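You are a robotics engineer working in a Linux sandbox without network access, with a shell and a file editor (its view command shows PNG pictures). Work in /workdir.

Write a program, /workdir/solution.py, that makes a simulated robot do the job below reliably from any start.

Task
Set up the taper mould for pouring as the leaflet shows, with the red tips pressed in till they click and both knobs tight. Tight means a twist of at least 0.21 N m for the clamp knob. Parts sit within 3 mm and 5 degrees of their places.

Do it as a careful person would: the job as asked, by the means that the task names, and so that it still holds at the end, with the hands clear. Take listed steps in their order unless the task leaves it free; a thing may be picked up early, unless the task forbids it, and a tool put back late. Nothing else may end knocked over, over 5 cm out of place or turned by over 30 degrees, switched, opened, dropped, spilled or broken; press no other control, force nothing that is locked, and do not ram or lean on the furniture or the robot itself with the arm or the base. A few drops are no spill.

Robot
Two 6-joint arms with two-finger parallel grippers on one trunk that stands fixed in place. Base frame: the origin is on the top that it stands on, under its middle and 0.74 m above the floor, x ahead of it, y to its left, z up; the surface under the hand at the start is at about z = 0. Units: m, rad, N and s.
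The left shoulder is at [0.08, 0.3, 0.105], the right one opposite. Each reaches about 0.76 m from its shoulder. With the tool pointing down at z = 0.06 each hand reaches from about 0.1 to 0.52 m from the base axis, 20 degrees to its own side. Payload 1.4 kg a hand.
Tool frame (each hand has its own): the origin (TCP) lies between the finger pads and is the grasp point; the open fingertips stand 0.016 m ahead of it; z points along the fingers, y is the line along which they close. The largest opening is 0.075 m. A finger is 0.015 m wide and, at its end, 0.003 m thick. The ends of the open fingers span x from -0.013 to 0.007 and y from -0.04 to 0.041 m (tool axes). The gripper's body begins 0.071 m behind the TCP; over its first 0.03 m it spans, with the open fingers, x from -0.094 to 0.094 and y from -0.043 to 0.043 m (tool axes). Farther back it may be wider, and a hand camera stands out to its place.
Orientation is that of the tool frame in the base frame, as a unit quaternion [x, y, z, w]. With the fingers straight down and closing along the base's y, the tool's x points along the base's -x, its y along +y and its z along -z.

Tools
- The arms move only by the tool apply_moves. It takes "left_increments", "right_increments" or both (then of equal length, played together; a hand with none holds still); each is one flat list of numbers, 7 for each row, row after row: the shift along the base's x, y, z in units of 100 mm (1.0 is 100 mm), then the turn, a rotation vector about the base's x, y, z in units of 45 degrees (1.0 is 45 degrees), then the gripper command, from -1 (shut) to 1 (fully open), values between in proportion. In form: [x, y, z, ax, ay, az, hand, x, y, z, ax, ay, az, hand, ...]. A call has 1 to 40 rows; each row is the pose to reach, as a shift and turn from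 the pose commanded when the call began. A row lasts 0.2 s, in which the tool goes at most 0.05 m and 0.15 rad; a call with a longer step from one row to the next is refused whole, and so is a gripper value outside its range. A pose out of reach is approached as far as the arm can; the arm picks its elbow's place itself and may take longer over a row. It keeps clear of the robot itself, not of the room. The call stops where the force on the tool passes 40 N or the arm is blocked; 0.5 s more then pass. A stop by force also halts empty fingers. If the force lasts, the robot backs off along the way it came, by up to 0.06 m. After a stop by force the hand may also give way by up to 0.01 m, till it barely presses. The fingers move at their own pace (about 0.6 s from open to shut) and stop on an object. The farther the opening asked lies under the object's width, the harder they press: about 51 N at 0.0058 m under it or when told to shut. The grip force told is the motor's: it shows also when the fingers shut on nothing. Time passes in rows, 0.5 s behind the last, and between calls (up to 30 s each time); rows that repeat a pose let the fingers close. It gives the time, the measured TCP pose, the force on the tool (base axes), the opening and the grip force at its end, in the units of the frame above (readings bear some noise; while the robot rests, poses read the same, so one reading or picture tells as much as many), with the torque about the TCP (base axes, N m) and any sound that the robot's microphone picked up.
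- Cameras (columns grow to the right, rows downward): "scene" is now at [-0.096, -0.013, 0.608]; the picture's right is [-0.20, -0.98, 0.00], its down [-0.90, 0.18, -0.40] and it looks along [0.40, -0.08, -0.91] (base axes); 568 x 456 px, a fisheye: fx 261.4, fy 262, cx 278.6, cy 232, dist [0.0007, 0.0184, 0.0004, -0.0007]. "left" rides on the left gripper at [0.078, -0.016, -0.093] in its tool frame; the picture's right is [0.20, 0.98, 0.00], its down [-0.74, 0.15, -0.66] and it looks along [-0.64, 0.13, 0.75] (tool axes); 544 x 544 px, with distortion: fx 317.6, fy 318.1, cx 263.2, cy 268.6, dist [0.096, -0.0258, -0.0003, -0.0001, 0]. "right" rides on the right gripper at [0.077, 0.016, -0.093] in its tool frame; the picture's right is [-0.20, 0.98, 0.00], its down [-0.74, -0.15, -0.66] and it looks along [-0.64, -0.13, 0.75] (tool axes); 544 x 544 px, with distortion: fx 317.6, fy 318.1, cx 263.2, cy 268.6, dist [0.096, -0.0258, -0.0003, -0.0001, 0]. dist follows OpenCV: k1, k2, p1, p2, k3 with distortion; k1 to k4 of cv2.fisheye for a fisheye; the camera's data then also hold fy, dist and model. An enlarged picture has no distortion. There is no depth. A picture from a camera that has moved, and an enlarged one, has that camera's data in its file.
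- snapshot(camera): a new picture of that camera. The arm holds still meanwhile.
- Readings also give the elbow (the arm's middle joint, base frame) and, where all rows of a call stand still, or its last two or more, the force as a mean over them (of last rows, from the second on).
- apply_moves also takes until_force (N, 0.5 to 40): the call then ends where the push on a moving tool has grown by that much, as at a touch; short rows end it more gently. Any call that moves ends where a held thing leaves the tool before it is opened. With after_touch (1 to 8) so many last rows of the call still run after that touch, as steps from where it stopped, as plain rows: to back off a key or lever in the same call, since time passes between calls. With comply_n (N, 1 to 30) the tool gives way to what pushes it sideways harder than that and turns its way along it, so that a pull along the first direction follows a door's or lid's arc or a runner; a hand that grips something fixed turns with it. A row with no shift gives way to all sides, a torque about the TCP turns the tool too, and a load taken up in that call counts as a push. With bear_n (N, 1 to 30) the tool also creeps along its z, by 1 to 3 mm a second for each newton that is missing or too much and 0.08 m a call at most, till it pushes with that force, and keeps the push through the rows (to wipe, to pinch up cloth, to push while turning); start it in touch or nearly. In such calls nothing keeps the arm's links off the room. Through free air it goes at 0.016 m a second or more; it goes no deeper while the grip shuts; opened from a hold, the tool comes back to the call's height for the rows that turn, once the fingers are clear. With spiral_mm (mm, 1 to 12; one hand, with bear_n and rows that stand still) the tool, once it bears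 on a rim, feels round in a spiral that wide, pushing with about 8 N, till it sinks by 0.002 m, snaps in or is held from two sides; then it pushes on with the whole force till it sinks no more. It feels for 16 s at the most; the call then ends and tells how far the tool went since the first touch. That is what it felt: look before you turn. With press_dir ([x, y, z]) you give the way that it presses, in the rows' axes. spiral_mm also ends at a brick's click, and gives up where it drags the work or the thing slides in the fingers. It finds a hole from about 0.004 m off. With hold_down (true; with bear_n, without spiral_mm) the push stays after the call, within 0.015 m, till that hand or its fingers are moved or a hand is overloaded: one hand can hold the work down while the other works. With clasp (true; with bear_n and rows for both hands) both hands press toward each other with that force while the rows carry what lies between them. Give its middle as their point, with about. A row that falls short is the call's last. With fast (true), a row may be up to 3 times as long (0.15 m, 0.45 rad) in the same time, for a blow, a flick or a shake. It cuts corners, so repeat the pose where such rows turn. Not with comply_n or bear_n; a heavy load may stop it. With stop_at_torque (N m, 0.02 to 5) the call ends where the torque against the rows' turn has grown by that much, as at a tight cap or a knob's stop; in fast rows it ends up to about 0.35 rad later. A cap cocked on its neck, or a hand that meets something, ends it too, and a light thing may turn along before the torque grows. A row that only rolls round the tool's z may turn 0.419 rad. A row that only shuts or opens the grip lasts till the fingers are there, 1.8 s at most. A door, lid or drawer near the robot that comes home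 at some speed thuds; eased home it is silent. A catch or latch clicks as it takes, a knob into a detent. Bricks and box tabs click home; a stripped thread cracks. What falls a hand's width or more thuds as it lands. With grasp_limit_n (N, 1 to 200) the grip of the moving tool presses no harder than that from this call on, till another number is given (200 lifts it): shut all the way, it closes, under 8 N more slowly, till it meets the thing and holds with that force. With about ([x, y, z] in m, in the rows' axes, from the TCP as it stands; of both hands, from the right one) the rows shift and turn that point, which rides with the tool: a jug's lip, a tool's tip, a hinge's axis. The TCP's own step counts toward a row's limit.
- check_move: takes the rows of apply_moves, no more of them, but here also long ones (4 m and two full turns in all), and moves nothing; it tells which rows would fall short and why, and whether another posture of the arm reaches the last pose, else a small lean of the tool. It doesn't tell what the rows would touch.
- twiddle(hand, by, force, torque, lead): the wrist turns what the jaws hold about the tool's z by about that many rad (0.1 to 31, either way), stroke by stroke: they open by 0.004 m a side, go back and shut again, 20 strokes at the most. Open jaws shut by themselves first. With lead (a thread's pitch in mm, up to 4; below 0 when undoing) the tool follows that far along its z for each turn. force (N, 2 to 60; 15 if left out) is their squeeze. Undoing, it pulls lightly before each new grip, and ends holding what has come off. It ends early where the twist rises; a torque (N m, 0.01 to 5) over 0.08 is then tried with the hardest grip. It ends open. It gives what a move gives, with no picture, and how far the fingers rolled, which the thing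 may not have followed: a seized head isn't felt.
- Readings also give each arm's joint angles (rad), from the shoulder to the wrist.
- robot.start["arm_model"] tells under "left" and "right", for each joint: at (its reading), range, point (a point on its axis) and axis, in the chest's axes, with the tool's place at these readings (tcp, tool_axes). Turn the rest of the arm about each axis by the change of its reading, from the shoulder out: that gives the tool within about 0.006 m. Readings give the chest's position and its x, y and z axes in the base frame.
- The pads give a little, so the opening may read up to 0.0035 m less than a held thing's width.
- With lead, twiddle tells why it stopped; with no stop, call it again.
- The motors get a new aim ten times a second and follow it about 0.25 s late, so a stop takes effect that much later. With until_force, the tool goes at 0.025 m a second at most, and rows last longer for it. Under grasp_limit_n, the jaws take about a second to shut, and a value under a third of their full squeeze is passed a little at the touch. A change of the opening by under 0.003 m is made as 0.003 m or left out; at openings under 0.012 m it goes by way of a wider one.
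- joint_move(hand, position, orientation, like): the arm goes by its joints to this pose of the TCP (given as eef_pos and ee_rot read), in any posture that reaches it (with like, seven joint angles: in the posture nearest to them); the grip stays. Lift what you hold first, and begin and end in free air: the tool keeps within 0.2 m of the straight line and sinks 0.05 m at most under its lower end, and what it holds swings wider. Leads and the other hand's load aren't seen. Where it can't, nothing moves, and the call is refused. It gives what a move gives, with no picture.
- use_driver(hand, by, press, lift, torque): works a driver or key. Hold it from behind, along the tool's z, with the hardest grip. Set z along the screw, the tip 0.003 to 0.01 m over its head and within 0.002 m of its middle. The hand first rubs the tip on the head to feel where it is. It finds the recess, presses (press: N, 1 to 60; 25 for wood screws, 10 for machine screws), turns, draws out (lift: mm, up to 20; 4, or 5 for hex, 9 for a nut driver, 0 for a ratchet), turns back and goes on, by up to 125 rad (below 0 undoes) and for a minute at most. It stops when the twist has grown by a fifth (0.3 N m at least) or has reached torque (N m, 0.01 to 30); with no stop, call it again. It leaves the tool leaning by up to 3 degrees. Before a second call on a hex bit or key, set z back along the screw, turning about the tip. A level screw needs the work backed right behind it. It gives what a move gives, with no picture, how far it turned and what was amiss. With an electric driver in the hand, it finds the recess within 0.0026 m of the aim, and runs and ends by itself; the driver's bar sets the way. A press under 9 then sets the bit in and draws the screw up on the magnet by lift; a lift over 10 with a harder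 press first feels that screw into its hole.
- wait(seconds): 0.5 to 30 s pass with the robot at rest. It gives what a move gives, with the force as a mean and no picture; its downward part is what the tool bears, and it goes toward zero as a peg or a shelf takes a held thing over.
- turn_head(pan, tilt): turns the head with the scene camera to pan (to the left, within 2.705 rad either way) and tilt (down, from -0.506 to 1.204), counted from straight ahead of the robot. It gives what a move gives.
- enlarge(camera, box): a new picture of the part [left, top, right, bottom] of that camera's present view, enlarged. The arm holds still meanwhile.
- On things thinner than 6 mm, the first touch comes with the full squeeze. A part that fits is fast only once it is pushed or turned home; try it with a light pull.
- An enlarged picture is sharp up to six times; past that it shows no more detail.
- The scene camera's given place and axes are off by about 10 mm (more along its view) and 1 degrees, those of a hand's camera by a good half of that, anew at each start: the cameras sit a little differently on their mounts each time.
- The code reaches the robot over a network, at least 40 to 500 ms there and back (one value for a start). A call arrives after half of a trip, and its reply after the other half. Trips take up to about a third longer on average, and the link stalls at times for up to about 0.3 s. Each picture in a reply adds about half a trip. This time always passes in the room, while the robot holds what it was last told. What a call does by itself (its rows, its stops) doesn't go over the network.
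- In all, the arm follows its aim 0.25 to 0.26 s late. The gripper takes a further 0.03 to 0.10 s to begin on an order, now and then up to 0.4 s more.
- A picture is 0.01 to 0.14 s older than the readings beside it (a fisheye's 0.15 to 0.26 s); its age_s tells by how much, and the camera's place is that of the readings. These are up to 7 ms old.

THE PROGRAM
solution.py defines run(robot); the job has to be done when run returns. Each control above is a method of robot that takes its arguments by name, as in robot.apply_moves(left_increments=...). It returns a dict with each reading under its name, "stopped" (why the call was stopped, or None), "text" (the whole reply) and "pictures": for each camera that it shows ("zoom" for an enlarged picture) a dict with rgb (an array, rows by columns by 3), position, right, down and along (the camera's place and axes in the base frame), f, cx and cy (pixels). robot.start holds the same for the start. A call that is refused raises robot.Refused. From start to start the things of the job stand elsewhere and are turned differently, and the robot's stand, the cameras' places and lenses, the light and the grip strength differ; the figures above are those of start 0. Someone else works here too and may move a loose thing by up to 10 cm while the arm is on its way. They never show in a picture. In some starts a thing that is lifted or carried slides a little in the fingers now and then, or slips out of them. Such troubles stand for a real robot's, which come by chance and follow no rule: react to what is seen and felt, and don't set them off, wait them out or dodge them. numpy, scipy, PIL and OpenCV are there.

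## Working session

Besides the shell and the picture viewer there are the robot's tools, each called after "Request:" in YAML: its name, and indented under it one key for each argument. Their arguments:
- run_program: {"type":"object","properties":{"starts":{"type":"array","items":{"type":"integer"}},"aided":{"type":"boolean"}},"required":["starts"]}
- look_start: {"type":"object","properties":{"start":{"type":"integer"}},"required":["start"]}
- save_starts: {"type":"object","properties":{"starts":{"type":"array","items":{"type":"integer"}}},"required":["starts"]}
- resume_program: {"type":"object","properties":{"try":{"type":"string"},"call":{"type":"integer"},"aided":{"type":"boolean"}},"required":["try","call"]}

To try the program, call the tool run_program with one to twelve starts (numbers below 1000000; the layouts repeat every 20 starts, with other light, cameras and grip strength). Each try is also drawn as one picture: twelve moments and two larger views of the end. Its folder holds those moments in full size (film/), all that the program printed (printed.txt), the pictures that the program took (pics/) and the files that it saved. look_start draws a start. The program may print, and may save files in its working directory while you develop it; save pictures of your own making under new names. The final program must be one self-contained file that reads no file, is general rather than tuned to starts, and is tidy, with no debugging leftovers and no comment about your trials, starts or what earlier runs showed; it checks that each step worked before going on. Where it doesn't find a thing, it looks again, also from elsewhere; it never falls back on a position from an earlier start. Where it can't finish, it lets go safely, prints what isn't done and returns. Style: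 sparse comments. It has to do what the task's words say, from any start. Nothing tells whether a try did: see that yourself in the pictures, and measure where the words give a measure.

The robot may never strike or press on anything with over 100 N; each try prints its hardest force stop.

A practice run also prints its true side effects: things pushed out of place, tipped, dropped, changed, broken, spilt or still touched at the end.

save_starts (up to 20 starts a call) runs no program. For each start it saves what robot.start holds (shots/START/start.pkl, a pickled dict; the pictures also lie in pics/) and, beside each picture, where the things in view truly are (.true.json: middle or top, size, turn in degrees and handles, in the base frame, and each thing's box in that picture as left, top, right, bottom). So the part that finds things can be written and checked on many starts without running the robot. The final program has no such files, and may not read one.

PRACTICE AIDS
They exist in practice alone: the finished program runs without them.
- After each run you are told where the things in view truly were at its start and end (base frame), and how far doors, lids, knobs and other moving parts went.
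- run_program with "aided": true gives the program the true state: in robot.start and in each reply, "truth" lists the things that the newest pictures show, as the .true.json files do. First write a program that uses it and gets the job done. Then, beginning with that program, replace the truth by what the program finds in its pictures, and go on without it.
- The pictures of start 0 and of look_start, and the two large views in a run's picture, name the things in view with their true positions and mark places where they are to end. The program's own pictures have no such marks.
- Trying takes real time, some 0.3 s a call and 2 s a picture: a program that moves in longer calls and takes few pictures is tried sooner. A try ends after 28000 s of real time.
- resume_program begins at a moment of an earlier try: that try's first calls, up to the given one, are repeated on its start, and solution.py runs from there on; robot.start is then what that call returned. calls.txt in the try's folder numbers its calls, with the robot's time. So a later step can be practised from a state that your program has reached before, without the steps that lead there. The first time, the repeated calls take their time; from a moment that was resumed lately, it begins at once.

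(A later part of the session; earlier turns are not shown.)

```bash
cd /workdir && wc -l src/*
```

```text
  217 src/1_geo.py
  223 src/2_parts.py
  260 src/3_vision.py
  177 src/4_arm.py
  272 src/5_room.py
  205 src/6_find.py
  538 src/7_job.py
 1892 total
```

```bash
cd /workdir && cat src/1_geo* src/2_parts*
```

```text
"""Sets up the taper mould: tips, brace, tubes, trough, knobs, bridge and pins, in the leaflet's order.

Edge models of the parts are fitted to the pictures. One Kalman filter holds the poses of the parts
together with the errors of the arms and cameras, so every look also calibrates the robot.
"""
import itertools
import math

import cv2
import numpy as np
from scipy import linalg, ndimage
from scipy.spatial.transform import Rotation

# ---------------------------------------------------------------- geometry

MM, DEG = 0.001, math.pi / 180
UP = np.array([0.0, 0.0, 1.0])


def length(v):
    return np.linalg.norm(v, axis=-1)


def unit(v):
    return np.asarray(v, float) / np.maximum(length(v), 1e-12)[..., None]


def wrap(a, period=2 * math.pi):
    return (a + period / 2) % period - period / 2


def ramp(x, low, high):
    return np.clip((x - low) / (high - low), 0, 1)


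def rot(v):
    return cv2.Rodrigues(np.asarray(v, float))[0]


def rotvec(R):
    return Rotation.from_matrix(R).as_rotvec()


def spin(axis, a):
    """Turns by the angles a about a coordinate axis."""
    R, i, j = np.zeros(np.shape(a) + (3, 3)), (axis + 1) % 3, (axis + 2) % 3
    R[..., axis, axis] = 1
    R[..., i, i] = R[..., j, j] = np.cos(a)
    R[..., j, i] = np.sin(a)
    R[..., i, j] = -R[..., j, i]
    return R


def pose(p=(0, 0, 0), R=np.eye(3)):
    T = np.zeros(np.shape(p)[:-1] + (4, 4))
    T[..., :3, :3], T[..., :3, 3], T[..., 3, 3] = R, p, 1
    return T


def flat(x, y, z=0.0, yaw=0.0):
    return pose((x, y, z), spin(2, yaw))


def inv(T):
    return pose(-T[:3, :3].T @ T[:3, 3], T[:3, :3].T)


def at(T, p):
    return np.asarray(p, float) @ T[:3, :3].T + T[:3, 3]


def step(x):
    return pose(x[:3], rot(x[3:6]))


def unstep(T):
    return np.r_[T[:3, 3], rotvec(T[:3, :3])]


def adjoint(T):
    R = T[:3, :3]
    return np.block([[R, np.cross(T[:3, 3], R.T).T], [0 * R, R]])


def shifted(T, d):
    return pose(T[:3, 3] + d, T[:3, :3])


def turned(T, v, about):
    R = rot(v)
    return pose(about + R @ (T[:3, 3] - about), R @ T[:3, :3])


def backed(T, d):
    return shifted(T, -d * T[:3, 2])


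def apart(A, B):
    """Distance and angle between two poses."""
    return length(A[:3, 3] - B[:3, 3]), length(rotvec(A[:3, :3] @ B[:3, :3].T))


def yaw_of(T):
    return math.atan2(T[1, 0], T[0, 0])


def tilt_of(T):
    return math.acos(np.clip(T[2, 2], -1, 1))


def aim(p, heading, lean):
    """Tool pose at p with level jaws; the fingers lean from straight down toward heading."""
    return pose(p, spin(2, heading) @ spin(1, math.pi - lean))


# ---------------------------------------------------------------- kinematics

SIDE = {"left": -1.0, "right": 1.0}
UPPER, FORE, CRANK, WRIST = 0.264, 0.25225, 0.2402, 0.074
TOOL = np.array([0.044, 0.0, 0.1663])
LOW = np.array([-2.583, -1.535, 0.035, -1.535, 0.035, -2.059])
HIGH = np.array([3.019, 2.059, 3.054, 1.535, 3.106, 2.059])
PARK = np.array([0.0, -0.7, 1.6, 0.3, 1.57, 0.0])
WIDEST = 0.075
PAD = np.array([-1, 0, 6]) * MM


def hand_balls():
    """Balls that fill the hand: x, y, z, radius, margin wanted (mm), and the side of a finger's ball."""
    balls = [(x, y, -70, 24, 5, 0) for x in (-78, -44, -12) for y in (-22, 22)]
    balls += [(-44, 0, z, 32, 6, 0) for z in (-110, -145, -175)] + [(x, 0, -109, 9, 5, 0) for x in (5, 30, 55)]
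    for z in (14.5, 10, 4, -3, -11, -20, -30, -42, -58):
        r = np.interp(z, (-58, -40, -20, 0, 16), (11, 12.5, 9, 4, 1.5))
        back, front = np.interp(z, (-46, -32, -17, 0, 14), (-88, -60, -33, -20, -8)), 8 - 0.08 * z
        balls += [(x, side * r, z, r, 0.5 + 0.06 * (16 - z), side)
                  for x in np.linspace(back + r, front - r, 3 if z > -25 else 4) for side in (-1, 1)]
    return np.array(balls) * [MM, MM, MM, MM, MM, 1]


HAND = hand_balls()
# Balls that fill the links: the link, how far along it and across it (mm), and the radius.
LINKS = np.array([(1, 40, 0, 44), (1, 90, 0, 34), (1, 135, 0, 32), (1, 180, 0, 33), (1, 225, 0, 40), (2, 0, 0, 50),
                  (2, 20, 35, 50), (2, 65, 45, 50), (2, 115, 34, 36), (2, 160, 22, 33), (2, 205, 11, 35),
                  (3, 0, 0, 44), (3, 40, 0, 40)])
RADII = np.r_[HAND[:, 3], 19 * MM, 36 * MM, LINKS[:, 3] * MM]
FINGERS = np.flatnonzero(HAND[:, 5])
MARGINS = np.r_[HAND[:, 4], 5 * MM, 6 * MM, np.full(len(LINKS), 10 * MM)]


class Linkage:
    """The geometry of an arm. Most methods take one posture or many."""

    def __init__(self, hand):
        self.side, self.upper, self.low, self.high = SIDE[hand], UPPER, LOW, HIGH
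        self.mount = pose((0.06, -0.3 * self.side, 0.105))

    def chain(self, q):
        """The tool's pose, a point on each joint's axis, and that axis."""
        s, q = self.side, np.moveaxis(q, -1, 0)
        swing, pitch = self.mount[:3, :3] @ spin(2, s * q[0]), q[1] + q[2] + q[3]
        out, across, up = swing[..., 0], swing[..., 1], swing[..., 2]
        points = [self.mount[:3, 3] + d * out for d in (0, 0.02)]
        for link, a in ((self.upper, q[1]), (FORE, q[1] + q[2] - CRANK), (WRIST, pitch)):
            points.append(points[-1] + link * (np.sin(a)[..., None] * out + np.cos(a)[..., None] * up))
        wrist = swing @ spin(1, pitch)
        R = wrist @ spin(0, s * (q[4] - math.pi / 2)) @ spin(2, s * q[5])
        axes = [s * up, across, across, across, s * wrist[..., 0], s * R[..., 2]]
        return pose(points[4] + R @ TOOL, R), np.stack(points + points[-1:], -2), np.stack(axes, -2)

    def fk(self, q):
        return self.chain(q)[0]

    def ik(self, T, margin=0.0):
        """The posture for a tool pose, or None where it is out of reach."""
        s, back = self.side, self.mount[:3, :3].T
        w = back @ (T[:3, 3] - T[:3, :3] @ TOOL - self.mount[:3, 3])
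        swing = math.atan2(w[1], w[0])
        M = spin(2, -swing) @ back @ T[:3, :3]
        pitch = math.atan2(M[0, 2], M[2, 2]) % (2 * math.pi)
        u = math.hypot(w[0], w[1]) - 0.02 - WRIST * math.sin(pitch)
        v = w[2] - WRIST * math.cos(pitch)
        c = (u * u + v * v - self.upper ** 2 - FORE ** 2) / (2 * self.upper * FORE)
        if abs(c) > 1 or abs(M[1, 2]) > 1:
            return None
        bend = math.acos(c)
        rise = math.atan2(u, v) - math.atan2(FORE * math.sin(bend), self.upper + FORE * c)
        q = np.array([s * swing, rise, bend + CRANK, wrap(pitch - rise - bend - CRANK),
                      math.pi / 2 - s * math.asin(M[1, 2]), s * math.atan2(M[1, 0], M[1, 1])])
        return q if (q > self.low + margin).all() and (q < self.high - margin).all() and bend > 5 * margin else None

    def raised(self, q, height):
        """The posture with the tool that much higher, leaning outward as far as its reach demands."""
        T, _, axes = self.chain(q)
        T = shifted(T, height * UP)
        higher = (self.ik(turned(T, -lean * axes[1], T[:3, 3]), 0.04) for lean in np.arange(0, 1.5, 0.05))
        return next((posture for posture in higher if posture is not None), q)

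    def leverage(self, q, point=PAD):
        """The joint torques from a newton that pushes up on a point of the tool."""
        T, points, axes = self.chain(q)
        return np.cross(axes, (T @ np.r_[point, 1])[..., None, :3] - points)[..., 2]

    def own_weight(self, q):
        T, points, axes = self.chain(q)
        centres = np.array([points[1:3].mean(0), points[2:4].mean(0), points[4], at(T, (-0.04, 0, -0.09))])
        borne = np.array([[14, 10, 8, 7]] * 2 + [[0, 10, 8, 7], [0, 0, 8, 7]] + [[0, 0, 0, 7]] * 2)
        return -(np.cross(axes[:, None], centres - points[:, None])[..., 2] * borne).sum(1)

    def balls(self, q, gap):
        """Centres of the balls of hand, camera, wrist motor and links."""
        T, points, axes = self.chain(q)
        local = np.vstack([HAND[:, :3] + HAND[:, 5:] * [0, gap / 2, 0], (0.085, 0.016 * self.side, -0.103)])
        motor = points[..., 4:5, :] - 0.05 * self.side * axes[..., 4:5, :]
        along = unit(np.diff(points, axis=-2))[..., LINKS[:, 0], :]
        across = np.cross(along, axes[..., 1:2, :])
        links = points[..., LINKS[:, 0], :] + MM * (LINKS[:, 1:2] * along + LINKS[:, 2:3] * across)
        return np.concatenate([local @ np.swapaxes(T[..., :3, :3], -1, -2) + T[..., None, :3, 3], motor, links], -2)


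# ---------------------------------------------------------------- the parts

# What marks the inner side of an edge, as weights on the relative change of red, green and blue.
CUES = np.array([(0, 0, 0), (0.58, 0.58, 0.58), (-0.58, -0.58, -0.58), (1, -0.8, -0.2), (-1, 0.2, 0.8),
                 (0.4, 0.6, -1)], np.float32)
ANY, LIGHT, DARK, RED, BLUE, GOLD = range(6)
FAR, NEAR = 1, -1
EDGE = np.dtype([("point", float, 3), ("along", float, 3), ("inward", float, 3), ("cue", int), ("weight", float),
                 ("side", int)])


def edge_points(points, along, inward, cue, weight, side=0):
    edges = np.zeros(len(points), EDGE)
    for name, value in zip(EDGE.names, (points * MM, along, inward, cue, weight, side)):
        edges[name] = value
    return edges


class Shape:
    """Edges and solids in a part's own frame, given in millimetres; z is up from its foot."""

    def __init__(self):
        self.edges, self.rods, self.solids = np.zeros(0, EDGE), [], []

    def add(self, *columns):
        self.edges = np.concatenate([self.edges, edge_points(*columns)])
        return self

    def line(self, a, b, inward, cue, weight=1.0, side=0):
        a, b = np.array(a, float), np.array(b, float)
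        n = round(1.8 * math.sqrt(length(b - a)))
        return self.add(a + (b - a) * ((np.arange(n) + 0.5) / n)[:, None], unit(b - a), inward, cue, weight, side)

    def frame(self, x, y, z, cue, weight=1.0, side=0):
        for s in (-1, 1):
            self.line((-x, s * y, z), (x, s * y, z), (0, -s, 0), cue, weight, side)
            self.line((s * x, -y, z), (s * x, y, z), (-s, 0, 0), cue, weight, side)
        return self

    def ring(self, x, z, r, cue, weight=1.0, side=0, lobes=0.0):
        n = 56 if lobes else 8 + round(1.6 * r)
        a = (np.arange(n) + 0.5) * 2 * math.pi / n
        out = np.stack([np.cos(a), np.sin(a), 0 * a], 1)
        P = (r + lobes * np.cos(8 * a))[:, None] * out + [x, 0, z]
        return self.add(P, unit(np.roll(P, -1, 0) - np.roll(P, 1, 0)), -out, cue, weight, side)

    def rod(self, x, z0, z1, r, cue, weight=1.0):
        """The two sides of an upright cylinder."""
        self.rods.append((x, np.linspace(z0, z1, 4 + round((z1 - z0) / 6))[1:-1], r, cue, weight))
        return self

    def box(self, x0, x1, y0, y1, z0, z1):
        low, high = np.array([x0, y0, z0]) * MM, np.array([x1, y1, z1]) * MM
        self.solids.append(((low + high) / 2, (high - low) / 2, False))
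        return self

    def drum(self, x, z0, z1, r, y=0.0):
        self.solids.append((np.array([x, y, (z0 + z1) / 2]) * MM, np.array([r, r, (z1 - z0) / 2]) * MM, True))
        return self

    def outline(self, eye):
        """The edges that face the eye."""
        facing = ((eye - self.edges["point"]) * self.edges["inward"]).sum(1)
        found = [self.edges[self.edges["side"] * facing >= 0]]
        for (x, zs, r, cue, weight), s in itertools.product(self.rods, (-1, 1)):
            d = eye[:2] / MM - [x, 0]
            a = math.atan2(d[1], d[0]) + s * math.acos(r / max(length(d), r))
            out = np.array([math.cos(a), math.sin(a), 0])
            found.append(edge_points(r * out + [x, 0, 0] + zs[:, None] * UP, UP, -out, cue, weight))
        return np.concatenate(found)

    def hides(self, P, eye, grow):
        """Which points have a solid, grown by that much, between them and the eye."""
        D = np.where(np.abs(eye - P) < 1e-9, 1e-9, eye - P)
        hidden = np.zeros(len(P), bool)
        for centre, half, drum in self.solids:
            a, b = (centre - half - grow - P) / D, (centre + half + grow - P) / D
            enter, leave = np.maximum(np.minimum(a, b).max(1), 0), np.minimum(np.maximum(a, b).min(1), 1)
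            if drum:
                o, d = (P - centre)[:, :2], D[:, :2]
                nearest = np.clip(-(o * d).sum(1) / (d * d).sum(1), enter, leave)
                leave = np.where(length(o + nearest[:, None] * d) < half[0] + grow, leave, -1)
            hidden |= enter < leave
        return hidden

    def distance(self, P):
        nearest = np.ones(len(P))
        for centre, half, drum in self.solids:
            d = np.abs(P - centre) - half
            if drum:
                d = np.stack([length((P - centre)[:, :2]) - half[0], d[:, 2]], 1)
            nearest = np.minimum(nearest, length(np.maximum(d, 0)) + np.minimum(d.max(1), 0))
        return nearest

    def bounds(self):
        return (np.min([centre - half for centre, half, _ in self.solids], 0),
                np.max([centre + half for centre, half, _ in self.solids], 0))

    def skin(self):
        """A few points on the solids' surfaces."""
        points = []
        for centre, half, drum in self.solids:
            steps = [np.linspace(-h, h, 2 + int(h / 0.012)) * (0.8 if drum and k < 2 else 1) for k, h in enumerate(half)]
            points += [centre + p for p in itertools.product(*steps)]
        return np.array(points)


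ROW, POSTS = (-80, -40, 0, 40, 80), (-148, 148)


def base_shape():
    s = Shape().box(-170, 170, -40, 40, 0, 12).frame(170, 40, 11.6, BLUE, 1, FAR).frame(170, 40, 0.4, BLUE, 0.6, NEAR)
    for x in POSTS:
        s.drum(x, 12, 66, 7).drum(x, 66, 132.5, 4).ring(x, 66, 7, LIGHT).rod(x, 14, 66, 7, ANY, 0.3)
        s.rod(x, 70, 122, 4, ANY, 0.3).rod(x, 123, 132, 4, LIGHT).ring(x, 132.5, 3, LIGHT, 1, FAR)
    for x in ROW:
        s.ring(x, 12, 16, DARK)
    return s


def tip_shape():
    s = Shape().drum(0, 0, 24, 15.1).rod(0, 1, 23, 15.1, RED).ring(0, 24, 13.1, ANY, 0.7, NEAR)
    return s.ring(0, 23.4, 15.1, RED, 1, FAR).ring(0, 0.4, 15, RED, 0.7, NEAR)


def brace_shape():
    s = Shape().box(-165, 165, -21.7, 21.7, 0, 9).frame(165, 21.7, 8.8, ANY, 1, FAR)
    s.frame(165, 21.7, 8.8, LIGHT, 0.4, NEAR).frame(165, 21.7, 0.2, ANY, 0.4, NEAR)
    for x in POSTS:
        s.ring(x, 9, 4.6, DARK)
    for x in ROW:
        s.ring(x, 9, 12.5, DARK, 0.7)
    return s


def tube_shape():
    s = Shape().drum(0, 0, 99.2, 12).ring(0, 99.15, 12, LIGHT, 1, FAR).ring(0, 100, 9.55, DARK)
    return s.rod(0, 2, 96, 12, ANY, 0.3).ring(0, 0.8, 11.9, ANY, 0.3, NEAR)


def trough_shape():
    s = Shape().box(-165, 165, -26, 26, 6, 10).box(-96, 96, -16, 16, 0, 6)
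    for k in (-1, 1):
        s.box(-108, 108, k * 24.5 - 1.5, k * 24.5 + 1.5, 10, 28).box(k * 106.5 - 1.5, k * 106.5 + 1.5, -26, 26, 10, 27)
        s.line((k * 165, -26, 10), (k * 165, 26, 10), (-k, 0, 0), LIGHT).ring(k * 148, 10, 4.3, DARK)
        s.line((-108, k * 26, 27.8), (108, k * 26, 27.8), (0, -k, 0), LIGHT)
        s.line((-105, k * 23, 28), (105, k * 23, 28), (0, k, 0), LIGHT, 0.3)
        for y in (-26, 26):
            s.line((k * 110, y, 9.8), (k * 165, y, 9.8), (0, -y / 26, 0), LIGHT)
            s.line((k * 108, y, 11), (k * 108, y, 27), (-k, 0, 0), ANY, 0.4)
    for x in ROW:
        s.ring(x, 10, 9, DARK)
    return s


def knob_shape():
    s = Shape().drum(0, 12, 25, 15.2).drum(0, 0, 12, 9).rod(0, 13, 24, 16.2, DARK, 0.4)
    return s.ring(0, 24.8, 15.3, DARK, 1, FAR, 0.85).ring(0, 12, 15.8, DARK, 0.6, NEAR, 0.85)


def bridge_shape():
    s = Shape().box(-114, 114, -8, 8, 0, 12).frame(114, 8, 12, GOLD, 1, FAR).frame(114, 8, 12, LIGHT, 1, NEAR)
    for x in ROW:
        s.ring(x, 12, 4.05, ANY, 0.7)
    return s


def pin_shape():
    s = Shape().drum(0, 134.6, 154, 7).drum(0, 0, 134.6, 1.4).rod(0, 135, 153, 7, LIGHT).rod(0, 0, 130, 1.4, ANY, 0.3)
    return s.ring(0, 153.7, 6.8, LIGHT, 1, FAR).ring(0, 134.8, 6.9, LIGHT, 1, NEAR)


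def robot_shape():
    s = Shape().drum(0, 0, 90, 55).drum(-15, 90, 330, 42).drum(-60, 330, 700, 75)
    for y in (-300, 300):
        s.box(22, 98, y - 102, y + 102, 0, 6).drum(60, 0, 140, 46, y)
    return s


class Kind:
    """A sort of part. Lengths come in mm.

    period: the turn after which it looks the same; stand: the height of its foot where it waits;
    holds: (x, z) of the places to grip it; draw: the lift that frees it; seats: (x, z) of its foot on its
    guide; ledge: the height over its seat at which it enters; play: how far it can shift there;
    squeeze and press: the grip and the push that it takes (N).
    """

    def __init__(self, name, shape, count=1, period=math.pi, stand=0, width=0, weight=0.0, holds=(), draw=12,
                 guide=None, seats=(), ledge=0, play=0.3, squeeze=45, press=12):
        self.name, self.shape, self.count, self.period, self.weight = name, shape, count, period, weight
        self.stand, self.width, self.draw, self.ledge = stand * MM, width * MM, draw * MM, ledge * MM
        self.holds, self.seats = ([np.array([x, 0, z]) * MM for x, z in pairs] for pairs in (holds, seats))
        self.guide, self.long, self.play, self.squeeze, self.press = guide, period == math.pi, play, squeeze, press
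        self.low, self.high = shape.bounds()
        self.skin = shape.skin()


BASE = Kind("base", base_shape(), stand=2.8)
RACK = Kind("tube rack", Shape().box(-122, 122, -24, 24, 0, 10))
BLOCK = Kind("pin block", Shape().box(-116, 116, -26, 26, 0, 52))
SHADOW = Kind("finished mould", Shape().box(-165, 165, -26, 26, 0, 120))
REST = Kind("brace rest", Shape().box(-121, -109, -32, 32, 0, 12).box(109, 121, -32, 32, 0, 12).box(-109, 109, -6, 6, 0, 4))
TIP = Kind("tip", tip_shape(), 5, 0, width=31, weight=0.15, holds=[(0, 23.5)],
           guide=BASE, seats=[(x, 5.2) for x in ROW], ledge=6.8, play=0.1, squeeze=14, press=30)
BRACE = Kind("brace", brace_shape(), stand=12, width=44, weight=0.7, holds=[(x, z) for z in (8, 14) for x in range(-90, 91, 30)],
             guide=BASE, seats=[(0, 67)], ledge=66)
TUBE = Kind("tube", tube_shape(), 5, 0, stand=10, width=24, weight=0.5, holds=[(0, 86), (0, 76)], draw=45,
            guide=BRACE, seats=[(x, -47.8) for x in ROW], ledge=56.8, squeeze=60, press=22)
TROUGH = Kind("trough", trough_shape(), width=52, weight=2.5, holds=[(x, 23) for x in range(-60, 61, 20)],
              guide=BASE, seats=[(0, 113.2)], ledge=13.3)
KNOB = Kind("knob", knob_shape(), 2, math.pi / 4, width=31, weight=0.2, holds=[(0, 21)],
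            guide=BASE, seats=[(x, 129.5) for x in POSTS], ledge=3, press=5)
BRIDGE = Kind("bridge", bridge_shape(), width=16, weight=0.4, holds=[(x, 14.5) for x in range(-90, 91, 30)],
              guide=TROUGH, seats=[(0, 22)], ledge=6, play=0.6, press=8)
PIN = Kind("pin", pin_shape(), 5, 0, stand=8, width=14, weight=0.1, holds=[(0, 147)], draw=52,
           guide=BRIDGE, seats=[(x, -122.6) for x in ROW], ledge=134.6, press=6)
ORDER = (TIP, BRACE, TUBE, TROUGH, KNOB, BRIDGE, PIN)
KINDS = (BASE, RACK, BLOCK, REST, SHADOW) + ORDER
# What waits in a holder, at what pitch, and how far it may lean there (degrees).
HOLDERS = {RACK: (TUBE, 0.048, 0.5), BLOCK: (PIN, 0.045, 1.5)}
```

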